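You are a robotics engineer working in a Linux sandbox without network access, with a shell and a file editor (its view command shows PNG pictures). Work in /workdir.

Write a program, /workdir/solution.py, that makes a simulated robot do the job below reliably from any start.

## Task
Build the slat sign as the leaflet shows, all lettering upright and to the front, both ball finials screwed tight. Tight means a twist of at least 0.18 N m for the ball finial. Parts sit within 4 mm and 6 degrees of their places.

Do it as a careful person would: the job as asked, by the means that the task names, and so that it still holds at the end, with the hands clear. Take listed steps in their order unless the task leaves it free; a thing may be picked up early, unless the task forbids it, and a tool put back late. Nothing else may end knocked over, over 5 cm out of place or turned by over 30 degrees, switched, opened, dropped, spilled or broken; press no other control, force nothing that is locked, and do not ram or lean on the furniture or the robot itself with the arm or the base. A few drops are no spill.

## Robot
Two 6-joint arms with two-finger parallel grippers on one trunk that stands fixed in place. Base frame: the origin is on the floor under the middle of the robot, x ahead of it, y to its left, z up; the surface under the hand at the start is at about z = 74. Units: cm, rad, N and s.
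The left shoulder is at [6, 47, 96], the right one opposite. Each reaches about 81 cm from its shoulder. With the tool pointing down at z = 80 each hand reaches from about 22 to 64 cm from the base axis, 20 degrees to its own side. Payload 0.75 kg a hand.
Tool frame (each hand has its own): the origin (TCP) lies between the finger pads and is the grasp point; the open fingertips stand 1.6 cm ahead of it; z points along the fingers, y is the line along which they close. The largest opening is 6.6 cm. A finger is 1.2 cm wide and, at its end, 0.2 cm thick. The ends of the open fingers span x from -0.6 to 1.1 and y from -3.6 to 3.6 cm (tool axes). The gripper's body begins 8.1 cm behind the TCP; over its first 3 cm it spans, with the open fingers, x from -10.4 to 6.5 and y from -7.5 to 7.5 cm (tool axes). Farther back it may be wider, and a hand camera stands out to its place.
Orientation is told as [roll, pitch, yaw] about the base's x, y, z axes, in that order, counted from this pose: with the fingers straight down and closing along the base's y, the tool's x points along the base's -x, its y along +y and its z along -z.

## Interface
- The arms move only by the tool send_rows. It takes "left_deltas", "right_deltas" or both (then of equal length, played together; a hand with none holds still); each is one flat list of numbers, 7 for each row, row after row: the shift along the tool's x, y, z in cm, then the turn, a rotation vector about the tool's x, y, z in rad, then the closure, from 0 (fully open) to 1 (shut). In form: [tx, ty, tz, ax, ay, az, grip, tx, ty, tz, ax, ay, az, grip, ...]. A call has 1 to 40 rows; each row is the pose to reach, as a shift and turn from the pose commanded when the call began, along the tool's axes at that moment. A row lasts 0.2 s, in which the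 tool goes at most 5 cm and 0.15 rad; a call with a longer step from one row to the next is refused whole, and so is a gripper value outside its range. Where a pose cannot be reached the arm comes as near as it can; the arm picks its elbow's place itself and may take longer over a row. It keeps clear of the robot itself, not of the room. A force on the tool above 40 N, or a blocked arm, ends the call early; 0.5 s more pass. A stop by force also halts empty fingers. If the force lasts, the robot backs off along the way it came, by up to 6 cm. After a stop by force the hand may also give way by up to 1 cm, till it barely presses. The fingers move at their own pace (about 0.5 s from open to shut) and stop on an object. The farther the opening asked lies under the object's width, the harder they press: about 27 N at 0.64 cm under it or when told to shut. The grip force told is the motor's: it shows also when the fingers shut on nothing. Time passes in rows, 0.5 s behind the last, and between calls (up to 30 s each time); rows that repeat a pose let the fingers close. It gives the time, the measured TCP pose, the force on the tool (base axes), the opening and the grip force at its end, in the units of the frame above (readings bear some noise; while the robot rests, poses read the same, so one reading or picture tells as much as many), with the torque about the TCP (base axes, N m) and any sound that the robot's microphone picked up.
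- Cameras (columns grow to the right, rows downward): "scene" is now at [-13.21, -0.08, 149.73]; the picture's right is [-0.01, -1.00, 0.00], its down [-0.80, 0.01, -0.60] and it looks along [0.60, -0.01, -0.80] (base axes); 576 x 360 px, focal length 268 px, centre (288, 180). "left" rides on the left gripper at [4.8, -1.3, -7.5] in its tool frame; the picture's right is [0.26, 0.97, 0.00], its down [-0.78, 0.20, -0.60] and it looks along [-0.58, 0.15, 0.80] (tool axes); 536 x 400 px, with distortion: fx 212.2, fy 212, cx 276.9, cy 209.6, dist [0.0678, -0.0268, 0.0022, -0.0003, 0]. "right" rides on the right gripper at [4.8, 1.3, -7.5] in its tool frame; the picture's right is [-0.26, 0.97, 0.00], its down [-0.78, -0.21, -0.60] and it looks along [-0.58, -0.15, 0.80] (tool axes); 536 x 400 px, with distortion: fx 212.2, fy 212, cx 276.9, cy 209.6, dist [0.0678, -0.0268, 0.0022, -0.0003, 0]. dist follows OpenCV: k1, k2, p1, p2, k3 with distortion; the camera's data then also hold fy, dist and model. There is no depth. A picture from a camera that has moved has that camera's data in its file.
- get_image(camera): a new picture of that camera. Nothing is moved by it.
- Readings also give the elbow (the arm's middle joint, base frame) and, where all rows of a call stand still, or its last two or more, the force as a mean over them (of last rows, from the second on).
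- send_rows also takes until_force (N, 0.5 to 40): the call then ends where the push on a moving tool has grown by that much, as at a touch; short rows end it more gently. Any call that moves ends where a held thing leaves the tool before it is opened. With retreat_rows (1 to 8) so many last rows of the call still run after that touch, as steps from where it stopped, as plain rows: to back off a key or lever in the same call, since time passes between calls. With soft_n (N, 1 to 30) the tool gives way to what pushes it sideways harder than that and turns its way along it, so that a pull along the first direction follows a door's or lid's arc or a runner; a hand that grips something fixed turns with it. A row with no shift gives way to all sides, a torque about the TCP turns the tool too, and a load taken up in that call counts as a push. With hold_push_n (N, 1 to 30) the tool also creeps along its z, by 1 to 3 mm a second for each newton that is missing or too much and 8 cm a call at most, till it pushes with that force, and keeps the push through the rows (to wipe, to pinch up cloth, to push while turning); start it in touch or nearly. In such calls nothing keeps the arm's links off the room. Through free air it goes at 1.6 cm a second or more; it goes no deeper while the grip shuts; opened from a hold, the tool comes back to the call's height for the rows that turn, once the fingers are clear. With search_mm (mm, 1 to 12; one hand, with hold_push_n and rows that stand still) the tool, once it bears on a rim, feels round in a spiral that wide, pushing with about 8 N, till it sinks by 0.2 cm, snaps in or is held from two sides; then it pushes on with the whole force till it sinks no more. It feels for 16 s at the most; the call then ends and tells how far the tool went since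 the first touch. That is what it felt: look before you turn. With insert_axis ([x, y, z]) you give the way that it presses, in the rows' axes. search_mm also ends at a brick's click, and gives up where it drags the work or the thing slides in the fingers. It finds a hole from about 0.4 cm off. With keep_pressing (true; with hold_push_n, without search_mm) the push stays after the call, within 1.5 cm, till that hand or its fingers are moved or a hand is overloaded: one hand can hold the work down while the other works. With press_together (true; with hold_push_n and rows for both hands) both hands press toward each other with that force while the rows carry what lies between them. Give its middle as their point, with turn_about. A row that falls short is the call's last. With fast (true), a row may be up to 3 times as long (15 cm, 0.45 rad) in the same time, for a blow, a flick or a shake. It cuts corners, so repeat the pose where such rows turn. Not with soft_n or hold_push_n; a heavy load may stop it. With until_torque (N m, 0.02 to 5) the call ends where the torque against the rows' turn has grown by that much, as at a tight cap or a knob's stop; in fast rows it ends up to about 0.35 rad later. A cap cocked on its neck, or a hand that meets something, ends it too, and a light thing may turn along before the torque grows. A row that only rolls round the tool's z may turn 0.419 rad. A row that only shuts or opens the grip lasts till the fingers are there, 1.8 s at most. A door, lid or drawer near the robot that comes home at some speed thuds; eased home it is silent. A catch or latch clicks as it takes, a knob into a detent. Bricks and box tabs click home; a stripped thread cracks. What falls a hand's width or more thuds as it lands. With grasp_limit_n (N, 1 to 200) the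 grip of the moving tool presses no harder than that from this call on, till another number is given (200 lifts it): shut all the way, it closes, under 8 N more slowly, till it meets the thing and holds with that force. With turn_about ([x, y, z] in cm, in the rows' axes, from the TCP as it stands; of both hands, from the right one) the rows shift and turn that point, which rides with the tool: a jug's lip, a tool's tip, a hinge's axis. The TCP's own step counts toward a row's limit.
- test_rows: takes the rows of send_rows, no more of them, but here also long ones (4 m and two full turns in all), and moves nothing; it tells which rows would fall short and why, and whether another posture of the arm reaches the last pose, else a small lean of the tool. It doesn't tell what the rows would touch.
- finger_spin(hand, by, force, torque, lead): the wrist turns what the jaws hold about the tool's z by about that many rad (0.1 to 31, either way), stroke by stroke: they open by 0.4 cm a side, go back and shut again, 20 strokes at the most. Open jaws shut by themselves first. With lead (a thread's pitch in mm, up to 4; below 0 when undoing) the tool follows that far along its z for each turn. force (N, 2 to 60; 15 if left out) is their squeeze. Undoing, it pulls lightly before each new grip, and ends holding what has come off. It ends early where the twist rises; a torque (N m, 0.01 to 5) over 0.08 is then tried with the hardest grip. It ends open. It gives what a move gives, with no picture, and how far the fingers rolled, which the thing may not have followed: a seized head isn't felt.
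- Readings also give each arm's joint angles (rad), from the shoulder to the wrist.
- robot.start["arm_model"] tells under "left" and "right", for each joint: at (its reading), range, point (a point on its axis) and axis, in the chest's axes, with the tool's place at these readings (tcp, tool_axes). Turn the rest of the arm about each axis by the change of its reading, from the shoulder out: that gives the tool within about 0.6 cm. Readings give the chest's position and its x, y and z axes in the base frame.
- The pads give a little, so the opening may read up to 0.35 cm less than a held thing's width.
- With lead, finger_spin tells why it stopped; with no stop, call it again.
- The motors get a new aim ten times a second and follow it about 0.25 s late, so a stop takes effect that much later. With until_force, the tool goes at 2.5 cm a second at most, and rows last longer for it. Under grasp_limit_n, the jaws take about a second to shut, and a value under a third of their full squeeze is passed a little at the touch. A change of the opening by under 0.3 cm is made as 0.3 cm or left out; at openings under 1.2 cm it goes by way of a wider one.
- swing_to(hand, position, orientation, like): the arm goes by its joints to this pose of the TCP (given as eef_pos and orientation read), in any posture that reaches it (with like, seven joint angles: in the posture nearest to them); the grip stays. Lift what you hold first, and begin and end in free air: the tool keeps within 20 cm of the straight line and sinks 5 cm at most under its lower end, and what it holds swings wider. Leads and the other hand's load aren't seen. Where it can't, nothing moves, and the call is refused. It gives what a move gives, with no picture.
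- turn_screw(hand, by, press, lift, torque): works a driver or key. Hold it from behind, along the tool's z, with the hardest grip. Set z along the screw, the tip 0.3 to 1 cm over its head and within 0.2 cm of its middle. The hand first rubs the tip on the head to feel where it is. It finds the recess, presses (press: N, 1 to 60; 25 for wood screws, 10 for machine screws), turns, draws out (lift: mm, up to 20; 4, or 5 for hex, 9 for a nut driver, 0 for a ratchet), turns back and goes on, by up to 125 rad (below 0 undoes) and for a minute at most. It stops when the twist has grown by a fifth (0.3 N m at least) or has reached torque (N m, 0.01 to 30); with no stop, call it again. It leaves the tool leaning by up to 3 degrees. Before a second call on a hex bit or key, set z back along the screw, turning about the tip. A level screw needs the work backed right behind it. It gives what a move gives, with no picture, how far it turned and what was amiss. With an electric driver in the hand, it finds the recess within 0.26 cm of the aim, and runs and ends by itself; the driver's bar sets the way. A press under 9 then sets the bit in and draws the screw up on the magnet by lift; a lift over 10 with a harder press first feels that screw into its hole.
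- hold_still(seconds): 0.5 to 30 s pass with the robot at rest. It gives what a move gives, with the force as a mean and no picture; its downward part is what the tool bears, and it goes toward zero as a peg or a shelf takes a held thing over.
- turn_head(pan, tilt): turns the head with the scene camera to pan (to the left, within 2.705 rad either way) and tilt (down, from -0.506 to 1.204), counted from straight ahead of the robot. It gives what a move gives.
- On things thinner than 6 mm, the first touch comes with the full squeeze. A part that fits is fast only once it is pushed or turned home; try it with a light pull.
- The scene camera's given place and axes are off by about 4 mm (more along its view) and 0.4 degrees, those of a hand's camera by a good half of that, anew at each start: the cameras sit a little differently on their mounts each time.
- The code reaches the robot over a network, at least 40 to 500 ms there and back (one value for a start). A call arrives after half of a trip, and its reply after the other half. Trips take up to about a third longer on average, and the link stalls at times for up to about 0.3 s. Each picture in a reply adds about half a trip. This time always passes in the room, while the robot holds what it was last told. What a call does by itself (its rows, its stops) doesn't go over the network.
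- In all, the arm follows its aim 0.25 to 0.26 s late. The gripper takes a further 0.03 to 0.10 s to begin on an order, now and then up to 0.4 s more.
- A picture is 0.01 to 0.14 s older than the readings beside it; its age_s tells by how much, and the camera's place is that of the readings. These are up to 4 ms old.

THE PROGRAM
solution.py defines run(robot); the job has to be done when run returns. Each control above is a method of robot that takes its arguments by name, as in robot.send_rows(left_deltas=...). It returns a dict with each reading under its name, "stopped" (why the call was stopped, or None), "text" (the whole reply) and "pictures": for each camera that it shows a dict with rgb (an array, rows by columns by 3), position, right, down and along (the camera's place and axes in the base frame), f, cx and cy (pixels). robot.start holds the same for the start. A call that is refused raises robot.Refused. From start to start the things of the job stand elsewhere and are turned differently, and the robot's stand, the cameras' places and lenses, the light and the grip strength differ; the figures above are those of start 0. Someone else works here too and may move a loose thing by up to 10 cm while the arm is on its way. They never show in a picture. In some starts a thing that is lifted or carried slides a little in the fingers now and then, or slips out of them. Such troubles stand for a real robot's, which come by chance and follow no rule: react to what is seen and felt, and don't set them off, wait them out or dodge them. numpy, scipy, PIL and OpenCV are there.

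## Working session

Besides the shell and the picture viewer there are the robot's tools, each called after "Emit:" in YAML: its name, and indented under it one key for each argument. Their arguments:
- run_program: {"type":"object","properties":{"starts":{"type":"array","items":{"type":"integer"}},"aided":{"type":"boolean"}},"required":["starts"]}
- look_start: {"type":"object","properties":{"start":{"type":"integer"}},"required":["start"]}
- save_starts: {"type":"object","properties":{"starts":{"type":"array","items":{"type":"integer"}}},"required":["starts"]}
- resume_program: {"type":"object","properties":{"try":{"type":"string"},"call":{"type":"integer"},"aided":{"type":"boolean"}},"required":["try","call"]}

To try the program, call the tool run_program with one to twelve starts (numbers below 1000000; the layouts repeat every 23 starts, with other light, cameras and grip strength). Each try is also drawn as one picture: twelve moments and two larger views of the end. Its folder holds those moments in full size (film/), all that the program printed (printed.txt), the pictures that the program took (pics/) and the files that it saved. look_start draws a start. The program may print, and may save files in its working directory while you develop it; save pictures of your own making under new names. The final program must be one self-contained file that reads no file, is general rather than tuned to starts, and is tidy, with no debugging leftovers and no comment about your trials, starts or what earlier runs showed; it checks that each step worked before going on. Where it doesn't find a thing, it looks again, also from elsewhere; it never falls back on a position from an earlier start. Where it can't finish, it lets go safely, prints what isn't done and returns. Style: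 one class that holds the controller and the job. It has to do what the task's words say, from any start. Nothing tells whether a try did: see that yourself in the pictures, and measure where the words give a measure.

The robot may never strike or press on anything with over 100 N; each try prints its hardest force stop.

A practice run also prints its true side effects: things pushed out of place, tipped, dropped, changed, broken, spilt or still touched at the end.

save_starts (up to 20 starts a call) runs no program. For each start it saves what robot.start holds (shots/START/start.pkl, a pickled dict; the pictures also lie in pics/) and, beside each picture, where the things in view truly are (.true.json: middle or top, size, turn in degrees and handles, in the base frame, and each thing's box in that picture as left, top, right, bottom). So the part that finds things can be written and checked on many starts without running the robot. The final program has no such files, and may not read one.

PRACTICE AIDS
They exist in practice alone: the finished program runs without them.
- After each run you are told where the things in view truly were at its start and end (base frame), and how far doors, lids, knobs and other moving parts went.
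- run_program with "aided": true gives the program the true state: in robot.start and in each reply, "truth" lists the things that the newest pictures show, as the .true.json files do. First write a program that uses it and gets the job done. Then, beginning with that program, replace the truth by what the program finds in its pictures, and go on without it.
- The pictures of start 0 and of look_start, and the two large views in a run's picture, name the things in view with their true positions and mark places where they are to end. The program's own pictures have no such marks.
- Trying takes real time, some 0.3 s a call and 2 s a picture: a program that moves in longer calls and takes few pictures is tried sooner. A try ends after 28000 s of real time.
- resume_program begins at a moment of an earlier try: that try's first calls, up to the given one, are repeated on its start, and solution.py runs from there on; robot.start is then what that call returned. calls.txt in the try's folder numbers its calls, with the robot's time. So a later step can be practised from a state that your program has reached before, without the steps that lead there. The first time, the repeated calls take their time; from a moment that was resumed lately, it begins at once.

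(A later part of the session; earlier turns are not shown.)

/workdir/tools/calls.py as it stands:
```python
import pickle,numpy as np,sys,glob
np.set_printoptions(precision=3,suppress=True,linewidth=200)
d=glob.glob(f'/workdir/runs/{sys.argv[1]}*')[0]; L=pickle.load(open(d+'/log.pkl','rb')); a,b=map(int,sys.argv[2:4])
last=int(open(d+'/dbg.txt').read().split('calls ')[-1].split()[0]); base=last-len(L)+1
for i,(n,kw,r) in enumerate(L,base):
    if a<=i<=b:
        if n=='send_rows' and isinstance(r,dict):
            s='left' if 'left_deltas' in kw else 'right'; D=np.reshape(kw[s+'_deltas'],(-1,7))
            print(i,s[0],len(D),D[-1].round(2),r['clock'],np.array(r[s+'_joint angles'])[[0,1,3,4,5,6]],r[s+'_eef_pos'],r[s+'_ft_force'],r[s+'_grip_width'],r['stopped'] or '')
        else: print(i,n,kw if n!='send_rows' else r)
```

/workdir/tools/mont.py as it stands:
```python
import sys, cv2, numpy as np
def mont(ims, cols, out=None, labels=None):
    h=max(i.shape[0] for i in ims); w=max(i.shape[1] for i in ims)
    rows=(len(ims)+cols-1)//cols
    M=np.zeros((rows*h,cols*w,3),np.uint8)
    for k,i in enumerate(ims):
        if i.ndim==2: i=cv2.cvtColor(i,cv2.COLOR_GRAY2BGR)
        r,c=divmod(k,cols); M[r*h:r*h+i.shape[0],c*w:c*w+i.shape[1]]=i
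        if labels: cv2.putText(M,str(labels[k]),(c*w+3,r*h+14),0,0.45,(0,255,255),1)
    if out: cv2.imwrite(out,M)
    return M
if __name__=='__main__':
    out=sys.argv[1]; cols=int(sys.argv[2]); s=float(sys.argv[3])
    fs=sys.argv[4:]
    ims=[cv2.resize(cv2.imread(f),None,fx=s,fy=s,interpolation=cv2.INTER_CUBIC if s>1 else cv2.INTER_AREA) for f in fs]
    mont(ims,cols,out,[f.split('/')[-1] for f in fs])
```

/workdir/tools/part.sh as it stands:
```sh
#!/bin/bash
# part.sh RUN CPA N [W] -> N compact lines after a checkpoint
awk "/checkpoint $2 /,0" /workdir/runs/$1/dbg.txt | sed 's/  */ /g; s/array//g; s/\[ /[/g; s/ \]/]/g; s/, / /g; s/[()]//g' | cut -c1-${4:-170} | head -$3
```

View /workdir/tmp/m.png

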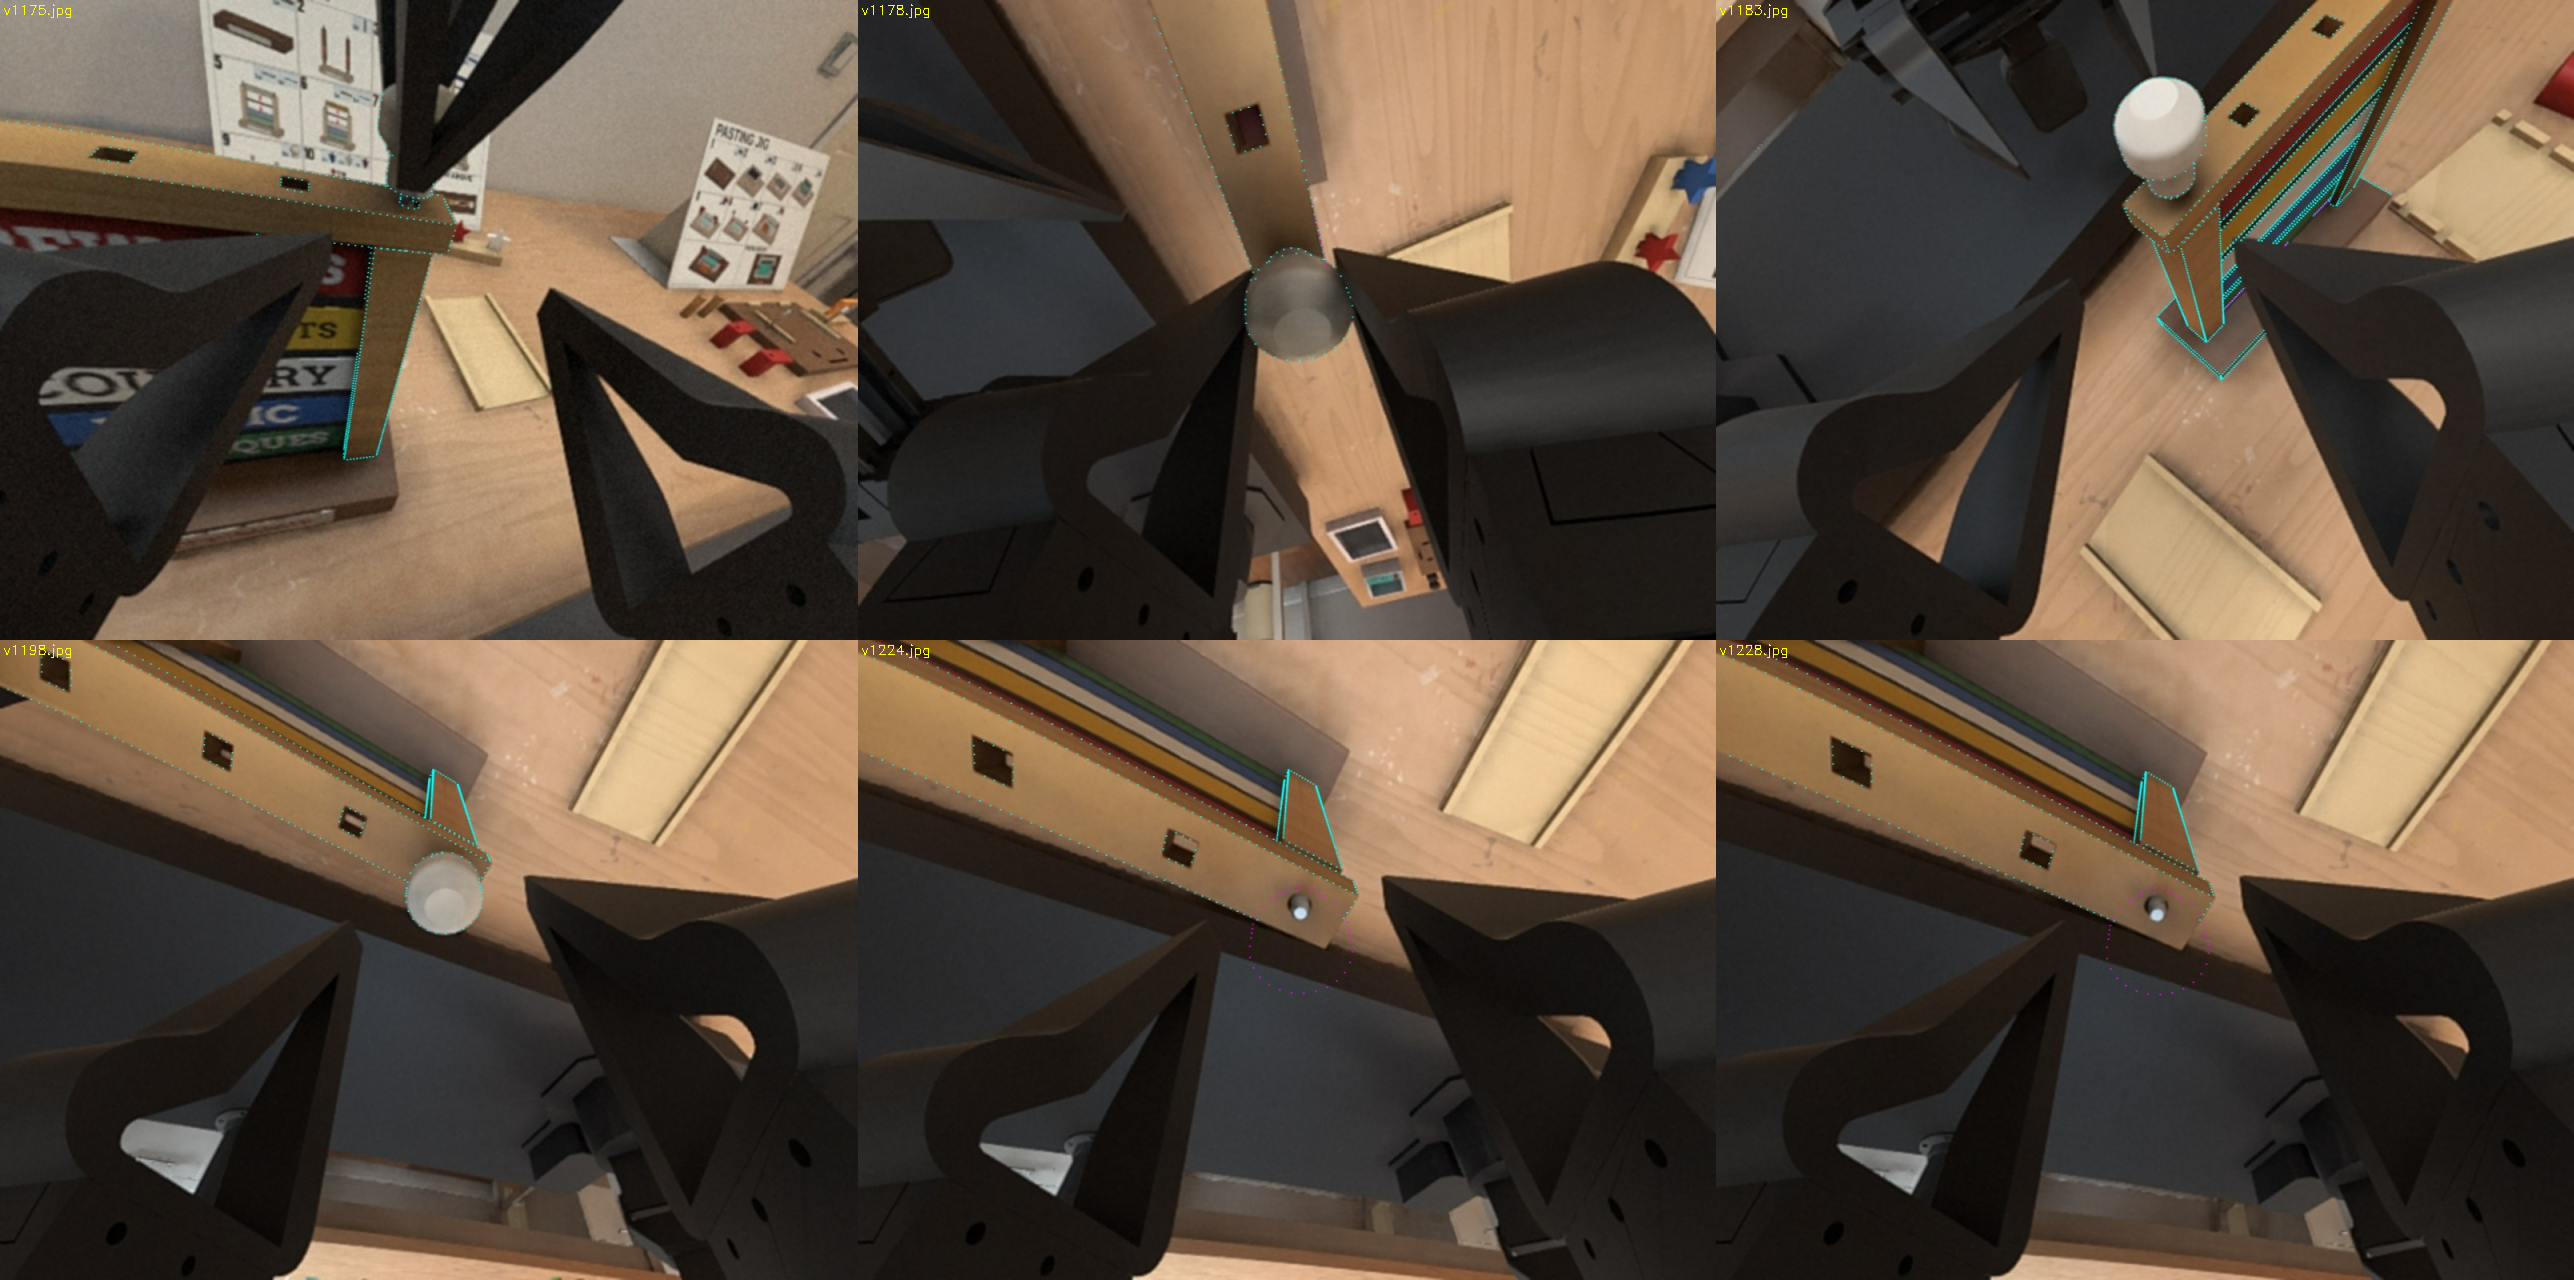

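```bash
cd /workdir && tools/part.sh 048_start100 3 70 210; python tools/calls.py 048_start100 336 346 | cut -c1-200
```

```text
== checkpoint 3 call 328 cpu 57
plan green slat left [3.8 0. 1.7 0. 2.67 0.] 21.188
# 334 near green slat 11 3 [0.91 0.93 0.87 0.73 0.84] [119 126 91 44 153]
# 337 near green slat 4.5 2 [0.92 0.88 0.76 0.74 0.76] [92 72 77 62 114]
take green slat left short [0.02 -0.02 0.06] width 0.7 29.9
# 343 send_rows STOPPED stopped in row 10 left hand: the held thing left the tool; the commanded pose is now the measured one
# 343 TROUBLE the green slat slipped out
== checkpoint trouble343 call 343 cpu 58
# 352 sought green slat [52. 11.55 74.5 0.01 -0.01 -1.58] slat rack
plan green slat left [3.8 0. 1.7 0. 2.67 0.] 21.979
# 356 near green slat 11 2 [0.91 0.92 0.87 0.8  0.85] [106 114 70 42 141]
# 359 near green slat 4.5 1 [0.93 0.85 0.73 0.71 0.86] [108 79 75 67 126]
take green slat left short [0.07 0.02 0.07] width 0.7 29.9
# 366 send_rows STOPPED stopped in row 6 left hand: the held thing left the tool; the commanded pose is now the measured one
# 366 TROUBLE the green slat slipped out
== checkpoint trouble366 call 366 cpu 60
 option 1.0 0.814 True [47.99 12.35 74.42 0.02 -0.03 -1.58]
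 option 1.0 0.751 True [55.9 10.91 74.58 -0.02 -0.01 -1.58]
 option 0.889 0.851 True [47.98 12.4 74.53 0.03 0. -1.58]
 option 0.993 0.876 True [49.51 11.29 75.75 -1.2 1.21 -1.21]
 option 0.888 0.889 True [49.5 11.34 75.78 -1.23 1.22 -1.22]
 option 0.865 0.888 True [49.51 11.24 75.81 -1.19 1.24 -1.18]
 option 0.993 0.883 True [52.4 11.27 75.71 1.19 -1.18 -1.24]
 option 0.888 0.881 True [52.4 11.32 75.71 1.17 -1.19 -1.22]
 option 0.865 0.872 True [52.4 11.21 75.74 1.21 -1.17 -1.26]
 option 1.0 0.522 True [49.52 11.17 74.54 -0.64 0.69 -1.43]
 option 0.886 0.381 True [48.15 9.02 74.92 -0.52 0.54 -1.51]
 option 0.874 0.504 True [49.8 11.35 74.92 -0.79 0.78 -1.47]
 option 1.0 0.586 True [52.17 11.28 75.29 0.91 -0.92 -1.38]
 option 0.886 0.528 True [52.15 11.24 75.17 0.85 -0.88 -1.41]
 option 0.874 0.535 True [52.06 11.39 75.32 0.76 -0.94 -1.37]
# 375 sought green slat [52.4 11.26 75.72 1.18 -1.17 -1.25] None
# 375 TROUBLE no hand can take the green slat to its place
== checkpoint trouble375 call 375 cpu 63
# 382 sought green slat [52.37 11.23 75.74 1.21 -1.2 -1.23] None
# 382 TROUBLE no hand can take the green slat to its place
== checkpoint trouble382 call 382 cpu 64
# 389 sought green slat [52.35 11.22 75.73 1.21 -1.2 -1.23] None
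# 389 TROUBLE no hand can take the green slat to its place
== checkpoint trouble389 call 389 cpu 64
# 396 sought green slat [52.34 11.21 75.73 1.21 -1.2 -1.24] None
# 396 TROUBLE no hand can take the green slat to its place
== checkpoint trouble396 call 396 cpu 64
Traceback most recent call last:
 File "solution.py" line 2202 in work
 self.assemble
 ~~~~~~~~~~~~~^^
 File "solution.py" line 2194 in assemble
 self.persistself.build parts joint
 ~~~~~~~~~~~~^^^^^^^^^^^^^^^^^^^^^^^^^^
 File "solution.py" line 2188 in persist
 raise RuntimeErrortrouble
RuntimeError: no hand can take the green slat to its place

== checkpoint fail call 396 cpu 64
The sign is not finished: no hand can take the green slat to its place. Still to be done: cross rail blue slat yellow slat red slat green slat white slat spacer spacer spacer spacer finial finial blue star red 
calls 398 cpu 64
336 hold_still {'seconds': 0.5}
337 get_image {'camera': 'left'}
338 l 10 [-0.85 -0.05  2.23  0.    0.    0.    0.61] 699.0 [ 0.576  0.897  1.101  0.456  0.93  -1.274] [51.96, 8.75, 79.61] [-3.9, 2.6, 0.0] 2.6 
339 l 5 [-0.05  0.03 -0.    0.    0.    0.    0.61] 700.7 [ 0.576  0.902  1.093  0.454  0.93  -1.272] [52.08, 8.65, 79.54] [0.7, 0.3, -0.1] 2.6 
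340 l 8 [ 1.16 -0.66  2.42  0.    0.    0.    0.61] 703.1 [ 0.578  0.922  1.136  0.476  0.862 -1.306] [51.79, 8.82, 77.36] [-1.4, 1.0, 1.1] 2.6 
341 l 5 [-0.27  0.37 -0.37  0.    0.    0.    0.61] 704.8 [ 0.578  0.932  1.108  0.469  0.885 -1.299] [51.95, 8.67, 77.53] [0.6, -0.3, 1.1] 2.6 
342 l 2 [0. 0. 0. 0. 0. 0. 1.] 706.2 [ 0.578  0.932  1.108  0.469  0.883 -1.299] [51.96, 8.66, 77.52] [1.6, -0.8, 2.3] 0.7 
343 l 10 [-2.36  0.97 -5.16  0.    0.    0.    1.  ] 709.1 [ 0.576  0.883  1.045  0.429  1.018 -1.234] [52.04, 8.63, 81.83] [-1.1, 0.4, -0.7] 0.0 stopped in row 10 (left hand): the held thing left the
344 l 2 [0.   0.   0.   0.   0.   0.   0.61] 710.5 [ 0.576  0.883  1.045  0.429  1.028 -1.234] [51.84, 8.71, 81.82] [-4.4, 3.1, -0.1] 2.6 
345 l 9 [-3.38  0.59 -6.15  0.    0.    0.    0.61] 713.0 [ 0.578  0.843  0.911  0.391  1.19  -1.145] [52.43, 8.35, 87.83] [2.2, -2.2, -1.0] 2.6 
346 l 22 [ 20.88  -8.65 -28.31  -0.2    0.22  -0.82   0.61] 718.2 [ 0.113  0.056  1.538  0.171  1.44  -0.679] [45.15, 39.18, 105.36] [4.7, -0.6, 2.0] 2.6 
```

```bash
cd /workdir && for d in runs/04[0-8]_start*; do grep -a -B4 "TROUBLE.*slipped out" $d/dbg.txt 2>/dev/null | grep -a "^plan\|^take\|STOPPED\|TROUBLE.*slipped\|held" | cut -c1-150 | sed "s#^#$(basename $d) #" ; done | head -70
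```

```text
041_start1 # 332 send_rows STOPPED stopped in row 9 (right hand): the held thing left the tool; the commanded pose is now the measured one
041_start1 # 332 TROUBLE the spacer slipped out
041_start1 # 389 send_rows STOPPED stopped in row 10 (right hand): the held thing left the tool; the commanded pose is now the measured one
041_start1 # 389 TROUBLE the spacer slipped out
041_start1 # 444 send_rows STOPPED stopped in row 12 (right hand): the held thing left the tool; the commanded pose is now the measured one
041_start1 # 444 TROUBLE the spacer slipped out
041_start12 # 583 TROUBLE the spacer slipped out
041_start14 # 726 TROUBLE the spacer slipped out
045_start22 # 432 TROUBLE the green slat slipped out
045_start7 take cross rail right short [ 0.07  0.14 -0.03] width 2.35 23.1
045_start7 # 805 held 2.35 [ 0.16  0.02  1.56  0.   -0.01  0.  ] (1, array([0.77]), array([125]))
045_start7 # 806 send_rows STOPPED stopped in row 7 (right hand): the held thing left the tool; the commanded pose is now the measured one
045_start7 # 806 TROUBLE the cross rail slipped out
046_start16 take red slat left short [-0.06  0.03  0.04] width 0.67 33.4
046_start16 # 890 send_rows STOPPED stopped in row 9 (left hand): the held thing left the tool; the commanded pose is now the measured one
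046_start16 # 890 TROUBLE the red slat slipped out
046_start74 take blue star right short [-0.15  0.03 -0.09] width 2.43 21.8
046_start74 # 1600 send_rows STOPPED stopped in row 1 (right hand): the held thing left the tool; the commanded pose is now the measured one
046_start74 # 1600 TROUBLE the blue star slipped out
048_start100 take green slat left short [ 0.02 -0.02  0.06] width 0.7 29.9
048_start100 # 343 send_rows STOPPED stopped in row 10 (left hand): the held thing left the tool; the commanded pose is now the measured one
048_start100 # 343 TROUBLE the green slat slipped out
048_start100 take green slat left short [0.07 0.02 0.07] width 0.7 29.9
048_start100 # 366 send_rows STOPPED stopped in row 6 (left hand): the held thing left the tool; the commanded pose is now the measured one
048_start100 # 366 TROUBLE the green slat slipped out
```

```bash
cd /workdir && ls runs/048_start100/v03[3-7]* | tr '\n' ' '; python tools/mont.py tmp/m.png 3 0.6 runs/048_start100/v0337.jpg runs/048_start100/v035[0-9].jpg runs/048_start100/v037*.jpg
```

```text
runs/048_start100/v0334.jpg runs/048_start100/v0337.jpg runs/048_start100/v0352.jpg runs/048_start100/v0356.jpg runs/048_start100/v0359.jpg runs/048_start100/v0375.jpg 
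```

View /workdir/tmp/m.png

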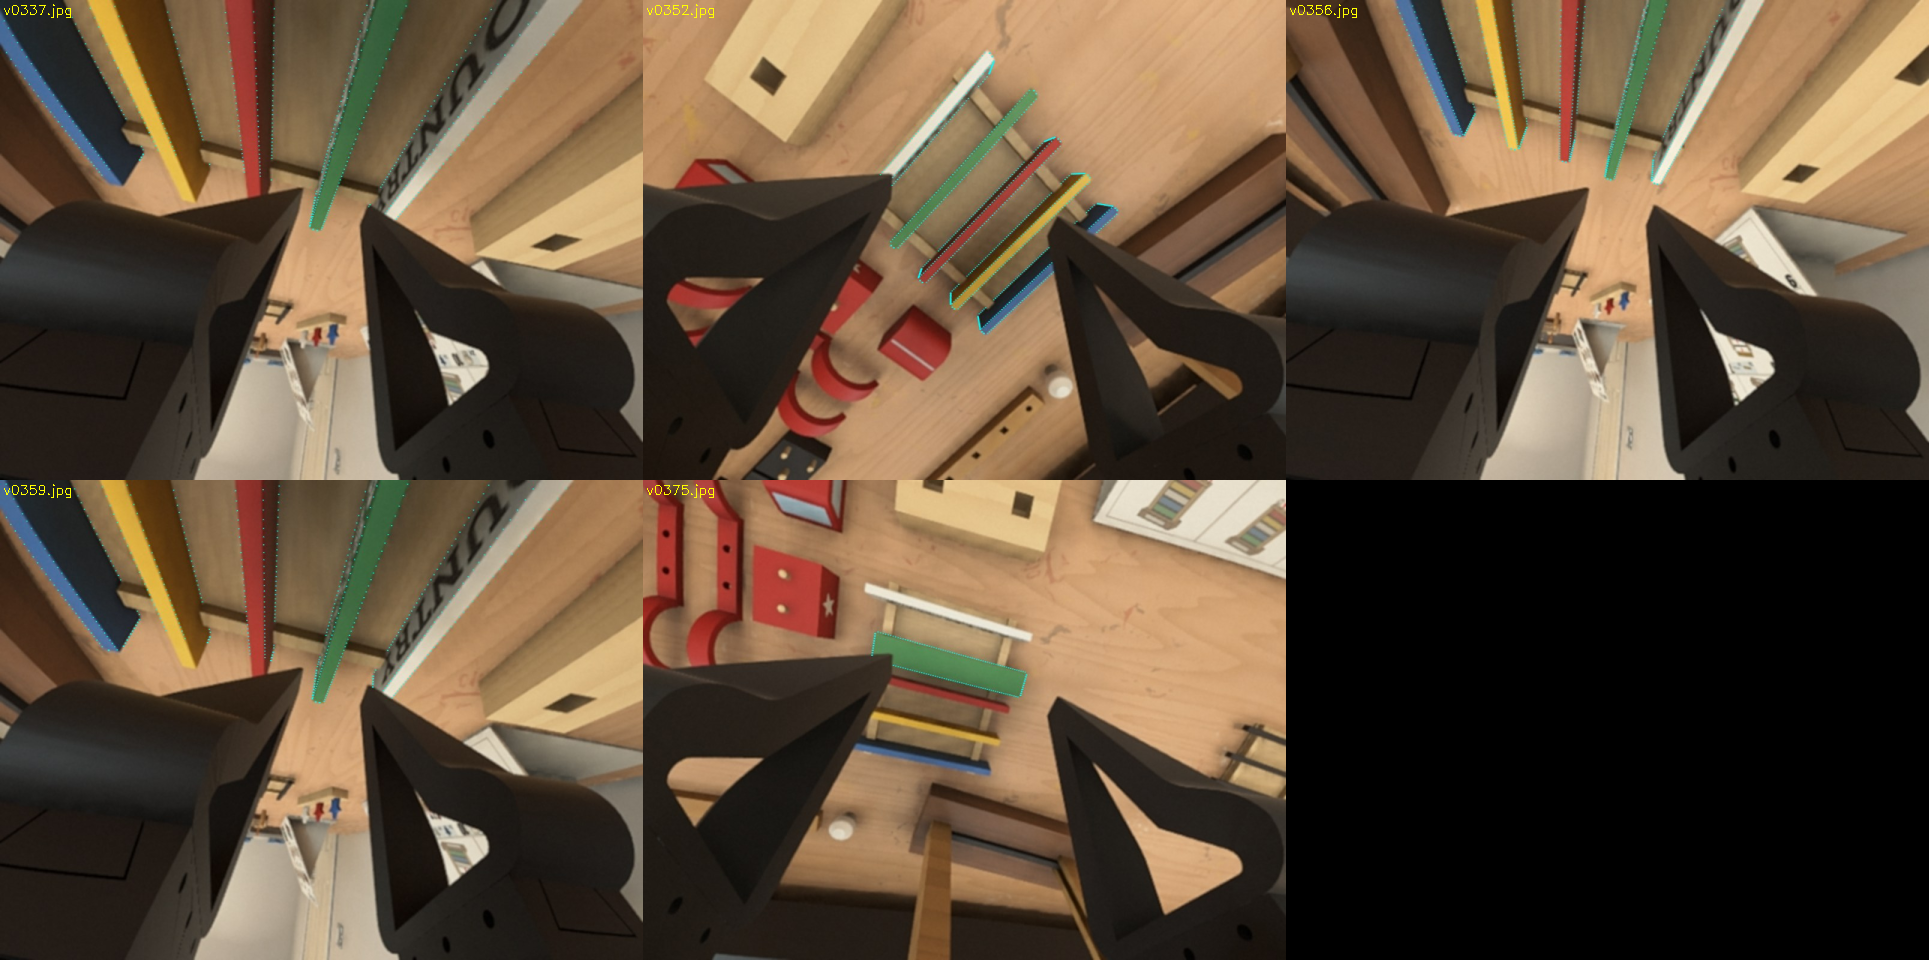

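```bash
cd /workdir && W=260 python tools/steps.py runs/048_start106 | cut -c1-260; grep -a -n "TROUBLE\|STOPPED\|heard" runs/048_start106/dbg.txt | cut -c1-170
```

```text
== runs/048_start106
95:# 268 TROUBLE the post is not in its place
270:# 750 TROUBLE the fingers missed the spacer
278:# 762 TROUBLE the spacer is not where it was
346:# 954 TROUBLE the spacer is not where it was
356:# 979 TROUBLE the fingers missed the spacer
457:# 1232 send_rows STOPPED stopped in row 7 (right hand): the force on the tool passed its limit at 44 N (the readings are from after the stop); the commanded pose is n
460:# 1247 TROUBLE the fingers missed the post
471:# 1275 TROUBLE the fingers missed the finial
483:# 1317 TROUBLE a move is out of reach
488:# 1335 TROUBLE a part lay askew in the hand
512:# 1399 TROUBLE a move is out of reach
516:# 1419 TROUBLE a part lay askew in the handTraceback (most recent call last):
  File "/workdir/tools/steps.py", line 5, in <module>
    for l in open(f'/workdir/runs/{d}/dbg.txt'):
             ~~~~^^^^^^^^^^^^^^^^^^^^^^^^^^^^^^
FileNotFoundError: [Errno 2] No such file or directory: '/workdir/runs/runs/048_start106/dbg.txt'
```

View /workdir/runs/048_start106/film.png

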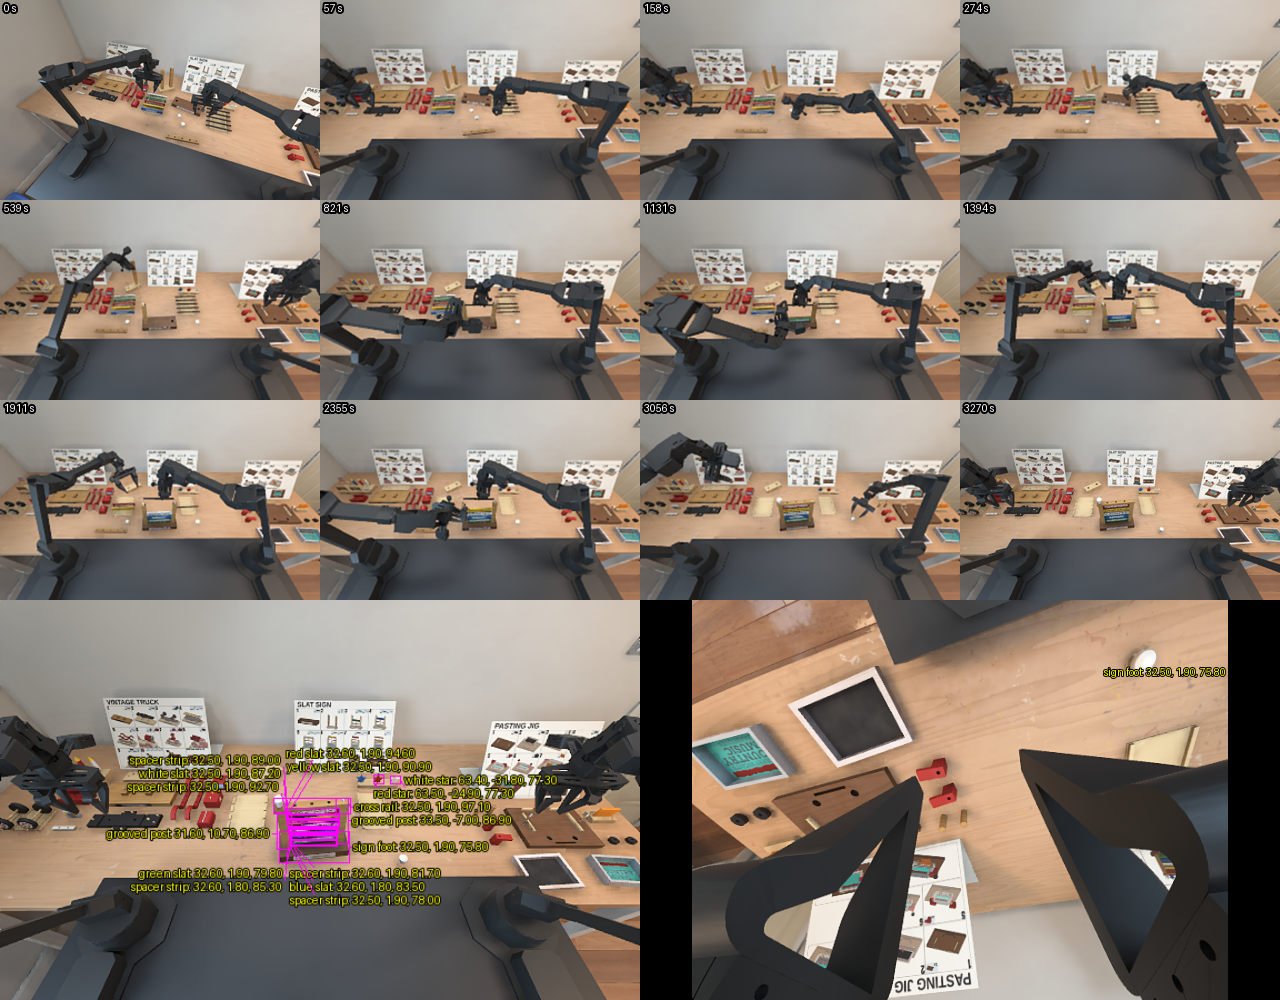

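```bash
cd /workdir && cl() { sed -e 's/array(//g; s/[(),]//g; s/  */ /g; s/\[ /[/g' | cut -c1-${1:-200}; }; sed -n '80,100p' runs/048_start106/dbg.txt | cl; echo ...; sed -n '262,290p' runs/048_start106/dbg.txt | cl; echo ...; sed -n '340,362p' runs/048_start106/dbg.txt | cl
```

```text
# 242 seen 2 [[-0.11 0.01 6.5]] [0.61 0.53 0.67] 1 [0.58 0.86] [118 148]
# 248 seen 1 [[-0.01 0.02 2.96]] [1.18 1.13 0.96] 0 [0.79 0. ] [146 0]
# 250 seen 2 [[-0.01 0.03 2.93]] [0.5 0.41 0.73] 1 [0.65 0.86] [155 128]
vantage [0.74 0.92] [0 80 40 90 18]
# 253 seen 2 [[0.12 0.08 2.81]] [0.33 0.22 0.45] 4 [0.73 0.82] [98 135]
# 256 seen 1 [[-0.03 0.01 2.9]] [0.4 0.32 0.49] 0 [0.8 0. ] [152 0]
# 258 seen 2 [[-0.01 0.01 2.89]] [0.34 0.21 0.4 ] 1 [0.76 0.84] [103 132]
 path [0.01 0.09 0.09] [0.2 -1.6 0.7]
# 261 seen 2 [[-0.04 0.02 1.38]] [0.85 0.27 0.96] 0 [0.87 0.87] [100 123]
in 1 [1.12]
down [0.5 -0.2 3.3] [[-0.07 0.0 0.07]]
push [1.4 -2.6 11.5] [[0.11 0.03 0.05]]
# 266 seen 2 [[-0.02 -0.02 0.09]] [1.77 0.55 0.75] 1 [0.81 0.86] [153 13]
home [[-0.01 -0.02 0.09]]
vantage [0.45 0.46] [0 240 40 0 23]
# 268 TROUBLE the post is not in its place
== checkpoint trouble268 call 268 cpu 54
# 273 sought post [33.13 -8.72 77.6 0.01 0. 1.63] foot
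== checkpoint 2 call 273 cpu 55
plan spacer right [-3.8 0. 0.15 -3.05 0. 0.73] 29.382
# 277 near spacer 11 1 [0.81 0.75 0.71 0.9 0.8 ] [104 113 79 39 140]
...
home [[-0.08 0.07 0.03] [-0.08 -0.01 -0.14]]
vantage [1.29 1.44] [2 20 70 0 14]
after [-0.01 0.02 -0.11 0.51 -0.01 0.1 ]
== checkpoint 8 call 730 cpu 122
plan spacer right [1.5 0. 0.15 0. 3.14 0. ] 1.35
# 736 near spacer 11 0 [0.84 0.95] [13 91]
# 739 near spacer 4.5 1 [0.88 0.93] [19 56]
take spacer right short [1.73 0.67 0.77] width 0.0 17.2
# 750 TROUBLE the fingers missed the spacer
== checkpoint trouble750 call 750 cpu 123
 option 0.778 0.678 True [47.11 -21.87 74.39 0.05 0.08 -1.51]
 option 0.776 0.846 True [47.05 -21.31 75.14 -0.01 -0.02 -1.52]
 option 0.76 0.879 True [58.19 -28.57 74.9 -0.08 -0.03 -1.58]
# 758 sought spacer [58.19 -28.57 74.88 -0.08 -0.02 -1.58] None
plan spacer right [1.5 0. 0.15 0. 3.14 0. ] 1.35
# 762 NOT SEEN spacer 11 0 [0.2] [21]
# 762 TROUBLE the spacer is not where it was
== checkpoint trouble762 call 762 cpu 125
# 769 sought spacer [57.77 -20.97 75.25 0.03 -0.04 -1.54] None
plan spacer right [1.5 0. 0.15 0. 3.14 0. ] 1.351
# 773 near spacer 11 0 [0.86] [19]
# 776 near spacer 4.5 0 [0.9] [28]
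take spacer right short [0.78 0.23 0.66] width 0.7 21.5
# 790 held 0.7 [0.25 -0. 1.65 0. 0. -0. ] 0 [0.64] [43]
# 793 seen 1 [[-0.47 0.95 15.43] [-0.5 0.78 14.5]] [3.2 2.32 1.8 ] 0 [0.67 0.54 0.4 ] [42 3 2]
vantage [2.54 2.8 ] [2 300 55 270 23]
# 797 seen 3 [[-0.59 0.83 15.71] [-0.63 0.69 14.6]] [1.05 0.85 0.74] 1 [0.71 0.78 0.79] [144 128 171]
# 807 seen 1 [[-0.51 0.77 12.21] [-0.54 0.66 11.14]] [1.36 1.17 1.06] 0 [0.65 0.52 0.45] [34 2 1]
# 809 seen 3 [[-0.49 0.74 12.2] [-0.52 0.62 11.13]] [0.9 0.72 0.82] 0 [0.82 0.81 0.8 ] [129 128 175]
...
vantage [1.3 1.47] [0 0 70 90 14]
after [-0.04 0.06 -0.13 0.44 -0. -0.05]
== checkpoint 10 call 947 cpu 147
plan spacer right [0. 0. 0.15 -0. -2.97 -0. ] 1.422
 colour spacer 0.167 [0.05 -0.07 0. ]
# 954 NOT SEEN spacer 11 10 [0.44] [23]
# 954 TROUBLE the spacer is not where it was
== checkpoint trouble954 call 954 cpu 147
 option 0.92 0.914 True [47. -21.45 75.16 0.09 -0.06 -1.53]
 option 0.738 0.922 True [46.64 -20.87 74.41 0.03 -0.13 -1.48]
 option 0.709 0.917 True [46.58 -21.8 74.19 0.09 -0.06 -1.53]
# 961 sought spacer [47.01 -21.4 75.18 0.09 -0.08 -1.52] None
plan spacer right [0. 0. 0.15 3.14 -0. 0.14] 0.949
# 965 near spacer 11 1 [0.7] [137]
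# 968 near spacer 4.5 1 [0.71] [140]
take spacer right short [1.2 0.74 0.76] width 0.0 16.9
# 979 TROUBLE the fingers missed the spacer
== checkpoint trouble979 call 979 cpu 149
 suspect ['hand' 'hand' 'spacer'] [29] [0.23] [0.87] [[-0. -0. -0. 0. -0. 0.] [0.39 -0.06 0.06 -0. 0.01 0. ] [-0.02 0.4 0.01 0. -0. 0.01]]
# 987 sought spacer [47.87 -21.27 75.32 0.04 -0.04 -1.51] None
plan spacer right [0. 0. 0.15 -0. -3.05 -0. ] 0.949
# 991 near spacer 11 1 [0.8] [18]
# 994 near spacer 4.5 0 [0.9] [23]
```

```bash
cd /workdir && cl() { sed -e 's/array(//g; s/[(),]//g; s/  */ /g; s/\[ /[/g' | cut -c1-${1:-200}; }; sed -n '432,520p' runs/048_start106/dbg.txt | cl 190
```

```text
plan finial left [-0.11 -0.11 0.75 1.2 -2.9 -0. ] 0.0
# 1185 near finial 11 0 [0.69] [26]
# 1188 near finial 4.5 0 [0.73] [36]
take finial left short [-0.02 -0.13 0.03] width 2.5 22.0
# 1195 held 2.5 [0.15 -0. 0.11 -0.05 0.01 -0. ] 1 [0.62] [41]
# 1198 seen 3 [[-0.14 -0.09 4.17]] [0.59 0.49 1.02] 1 [0.69 0.69 0.76] [40 32 65]
vantage [0.95 1.12] [1 0 70 180 14]
# 1203 seen 3 [[-0.01 -0.15 4.24]] [0.36 0.62 0.47] 2 [0.63 0.82 0.76] [35 85 59]
# 1207 seen 3 [[0.01 -0.0 0.6]] [0.4 0.35 0.7 ] 0 [0.7 0.82 0.67] [41 47 47]
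# 1209 seen 3 [[-0.01 -0.01 0.64]] [0.29 0.47 0.4 ] 1 [0.71 0.84 0.66] [41 82 59]
vantage [0.86 1.02] [0 0 70 180 14]
# 1210 send_rows right hand out of reach approached as far as the arm can: row 1 row 1: joint 2 at its end 1 is at the shoulder; short by 0.9 cm and 0.017 rad
# 1212 seen 3 [[-0.01 -0.02 0.68]] [0.29 0.52 0.36] 1 [0.75 0.86 0.66] [47 100 48]
# 1214 seen 3 [[0.0 0.0 0.69]] [0.35 0.3 0.35] 0 [0.66 0.8 0.61] [41 45 52]
# 1216 seen 3 [[-0.0 0.0 0.71]] [0.28 0.43 0.32] 0 [0.72 0.84 0.67] [47 99 48]
 path [0.02 0.06 -0.15] [3.5 -5.8 4.2]
# 1219 seen 3 [[-0.03 -0.06 -0.05]] [0.41 0.86 0.51] 1 [0.74 0.89 0.52] [47 91 39]
in 1 [0.35]
down [-4.1 5.6 -2.8] [[-0.03 -0.08 -0.05]]
# 1222 seen 3 [[-0.01 -0.05 -0.02]] [0.43 0.4 0.66] 1 [0.84 0.79 0.56] [36 49 34]
home [[-0.02 -0.09 -0.02]]
vantage [0.5 0.56] [0 260 55 270 14]
after [-0.02 -0.01 -0.06 -0.05 0.06 -0. ]
== checkpoint on13 call 1227 cpu 180
# 1228 send_rows right hand out of reach approached as far as the arm can: row 1 row 1: joint 2 at its end 1 is at the shoulder; short by 2.3 cm and 0.07 rad
# 1232 send_rows STOPPED stopped in row 7 right hand: the force on the tool passed its limit at 44 N the readings are from after the stop; the commanded pose is now the measured one
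 suspect ['hand' 'hand' 'foot'] [191 87] [0.44 0.12] [0.73 0.76] [[0. -0. 0. 0. -0. -0.] [0.47 0.26 -0.55 0.01 -0. 0.01] [-0.76 0.22 -0. -0. 0. 0.02]]
take post right short [3.82 0.01 1.68] width 0.0 16.4
# 1247 TROUBLE the fingers missed the post
== checkpoint trouble1247 call 1247 cpu 181
 suspect ['hand' 'hand' 'foot'] [52 43 0 0 0 0 0 0 0 0 0 0 0 0 24] [0.62 0.21 0.01 0. 0. 0. 0. 0. 0. 0. 0. 0. 0. 0. 0.91] [0.87 0.86 0.04 0. 0. 0. 0. 0. 0. 0. 0. 0. 0. 0. 0.21] [[0.13 -0.06 
 option 0.442 0.187 True [35.85 -1.17 74.79 0.02 0.04 -3.03]
 option 0.717 0.301 True [27.08 10.5 75.22 0.53 1.48 2.05]
 option 0.684 0.31 True [32.66 13.52 75.79 1.12 0.77 1.03]
# 1256 sought finial [27.82 10.24 75.35 0.28 1.6 2.18] None
plan finial right [-0.4 0.4 0.86 -2.64 1.09 0.71] 2.094
# 1261 near finial 11 0 [0.63] [45]
# 1264 near finial 4.5 1 [0.5] [52]
take finial right short [1.98 -0.04 0.35] width 1.96 21.8
# 1275 TROUBLE the fingers missed the finial
== checkpoint trouble1275 call 1275 cpu 182
# 1282 sought finial [33.64 -26.46 74. -0. -0. 0.52] None
plan finial right [-0.4 0.4 0.86 -2.64 1.09 0.71] 2.094
# 1286 near finial 11 0 [0.6] [43]
# 1289 near finial 4.5 1 [0.59] [53]
take finial right short [0.22 -0.03 0.11] width 2.47 22.0
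# 1303 held 2.47 [0.13 0.02 0.1 -0.02 0.01 -0. ] 1 [0.76] [60]
# 1307 seen 2 [[-0.54 -0.59 5.15]] [0.79 0.8 0.62] 3 [0.69 0.11 0.56] [60 39 106]
vantage [0.89 1.07] [0 240 40 180 18]
 suspect ['grasp'] [57 62 218] [0.56 0.38 0.64] [0.7 0.39 0.65] [[-0.1 0. 0. -0. -0.09 0. ]]
# 1311 seen 2 [[-0.72 -0.47 5.06]] [1.05 0.98 0.64] 6 [0.71 0.37 0.65] [60 62 215]
# 1317 TROUBLE a move is out of reach
== checkpoint trouble1317 call 1317 cpu 185
# 1326 sought foot [32.83 2.06 74. -0. 0. -1.46] None
 suspect ['grasp'] [56] [0.15] [0.81] [[-0.22 -0. -0.61 -0.02 0.07 -0. ]]
set finial [36. -38. 74. 0.] [35.74 -37.75 74. -0.41]
# 1335 TROUBLE a part lay askew in the hand
== checkpoint trouble1335 call 1335 cpu 188
# 1342 sought finial [35.72 -37.69 74. -0. -0. -0.01] None
plan finial right [-0.4 0.4 0.86 -2.64 1.09 0.71] 2.094
# 1346 near finial 11 0 [0.55] [45]
# 1349 near finial 4.5 0 [0.56] [57]
take finial right short [0.17 -0.11 0.07] width 2.43 22.0
# 1358 held 2.43 [0.09 0. 0.01 0.01 0. -0. ] 2 [0.78] [61]
# 1362 seen 2 [[-0.08 -0.14 5.85]] [1. 0.97 0.65] 1 [0.69 0.12 0.6 ] [63 29 82]
vantage [0.99 1.19] [0 220 40 180 18]
 suspect ['grasp'] [59 60 268] [0.56 0.62 0.79] [0.72 0.61 0.79] [[-0.14 0. 0.03 0.02 -0.08 -0. ]]
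# 1366 seen 3 [[-0.37 0.03 5.84]] [0.91 1.12 0.62] 3 [0.73 0.62 0.79] [58 61 269]
 suspect ['grasp'] [56 62 114] [0.14 0.6 0.58] [0.56 0.76 0.61] [[1.55 -0.01 2.05 0.03 0.1 0. ]]
 suspect ['hand' 'hand' 'foot'] [55 47 108] [0.55 0.76 0.6 ] [0.57 0.73 0.71] [[-0. -0. 0.01 0. -0. 0. ] [0.01 -0.04 0.01 -0.01 0. 0. ] [-0.04 -0.02 -0. -0. 0. -0. ]]
# 1376 seen 3 [[0.06 -0.12 0.03]] [0.54 0.58 0.73] 6 [0.56 0.79 0.67] [55 48 108]
 suspect ['grasp'] [33 60 250] [0.53 0.67 0.84] [0.69 0.67 0.84] [[0. 0.01 0.07 0.01 -0.06 -0. ]]
# 1378 seen 3 [[-0.06 0.04 -0.16]] [0.61 0.67 0.53] 2 [0.68 0.67 0.85] [37 60 246]
# 1385 seen 2 [[-0.04 -0.13 0.55]] [0.59 0.59 0.68] 2 [0.16 0.93 0.68] [50 36 115]
 suspect ['hand' 'hand' 'foot'] [38 60 259] [0.28 0.68 0.83] [0.75 0.71 0.86] [[0.06 0. 0.07 -0. 0. -0. ] [0.04 -0.13 0.43 -0. -0. 0. ] [-0. -0.11 0. -0. -0. 0. ]]
# 1387 seen 3 [[-0.1 0.16 0.09]] [0.59 0.69 0.82] 2 [0.75 0.7 0.86] [37 60 245]
 suspect ['hand' 'hand' 'foot'] [50 37 116] [0.14 0.83 0.56] [0.14 0.69 0.69] [[0.01 0.02 0.03 -0. 0. -0. ] [-0.04 -0.02 -0.15 -0. -0. 0. ] [-0.04 0.05 0. -0. -0. -0. ]]
# 1397 seen 2 [[0.04 -0.32 1.34]] [0.62 0.67 0.82] 2 [0.14 0.85 0.66] [50 36 116]
 suspect ['hand' 'hand' 'foot'] [39 65 263] [0.27 0.65 0.83] [0.75 0.69 0.86] [[0.12 0.01 0.09 -0. -0. -0. ] [0.15 -0.24 1.02 -0. -0. 0. ] [0.05 -0.14 0. 0. -0. 0. ]]
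# 1399 seen 3 [[-0.09 0.13 0.07]] [0.77 0.94 1.24] 3 [0.84 0.69 0.86] [37 59 246]
# 1399 TROUBLE a move is out of reach
== checkpoint trouble1399 call 1399 cpu 198
# 1408 sought foot [32.86 2.02 74. -0. 0. -1.46] None
set finial [28. -28. 74. 0.] [27.6 -27.73 74. 0.55]
# 1419 TROUBLE a part lay askew in the hand
== checkpoint trouble1419 call 1419 cpu 201
Traceback most recent call last:
 File "solution.py" line 2202 in work
 self.assemble
```

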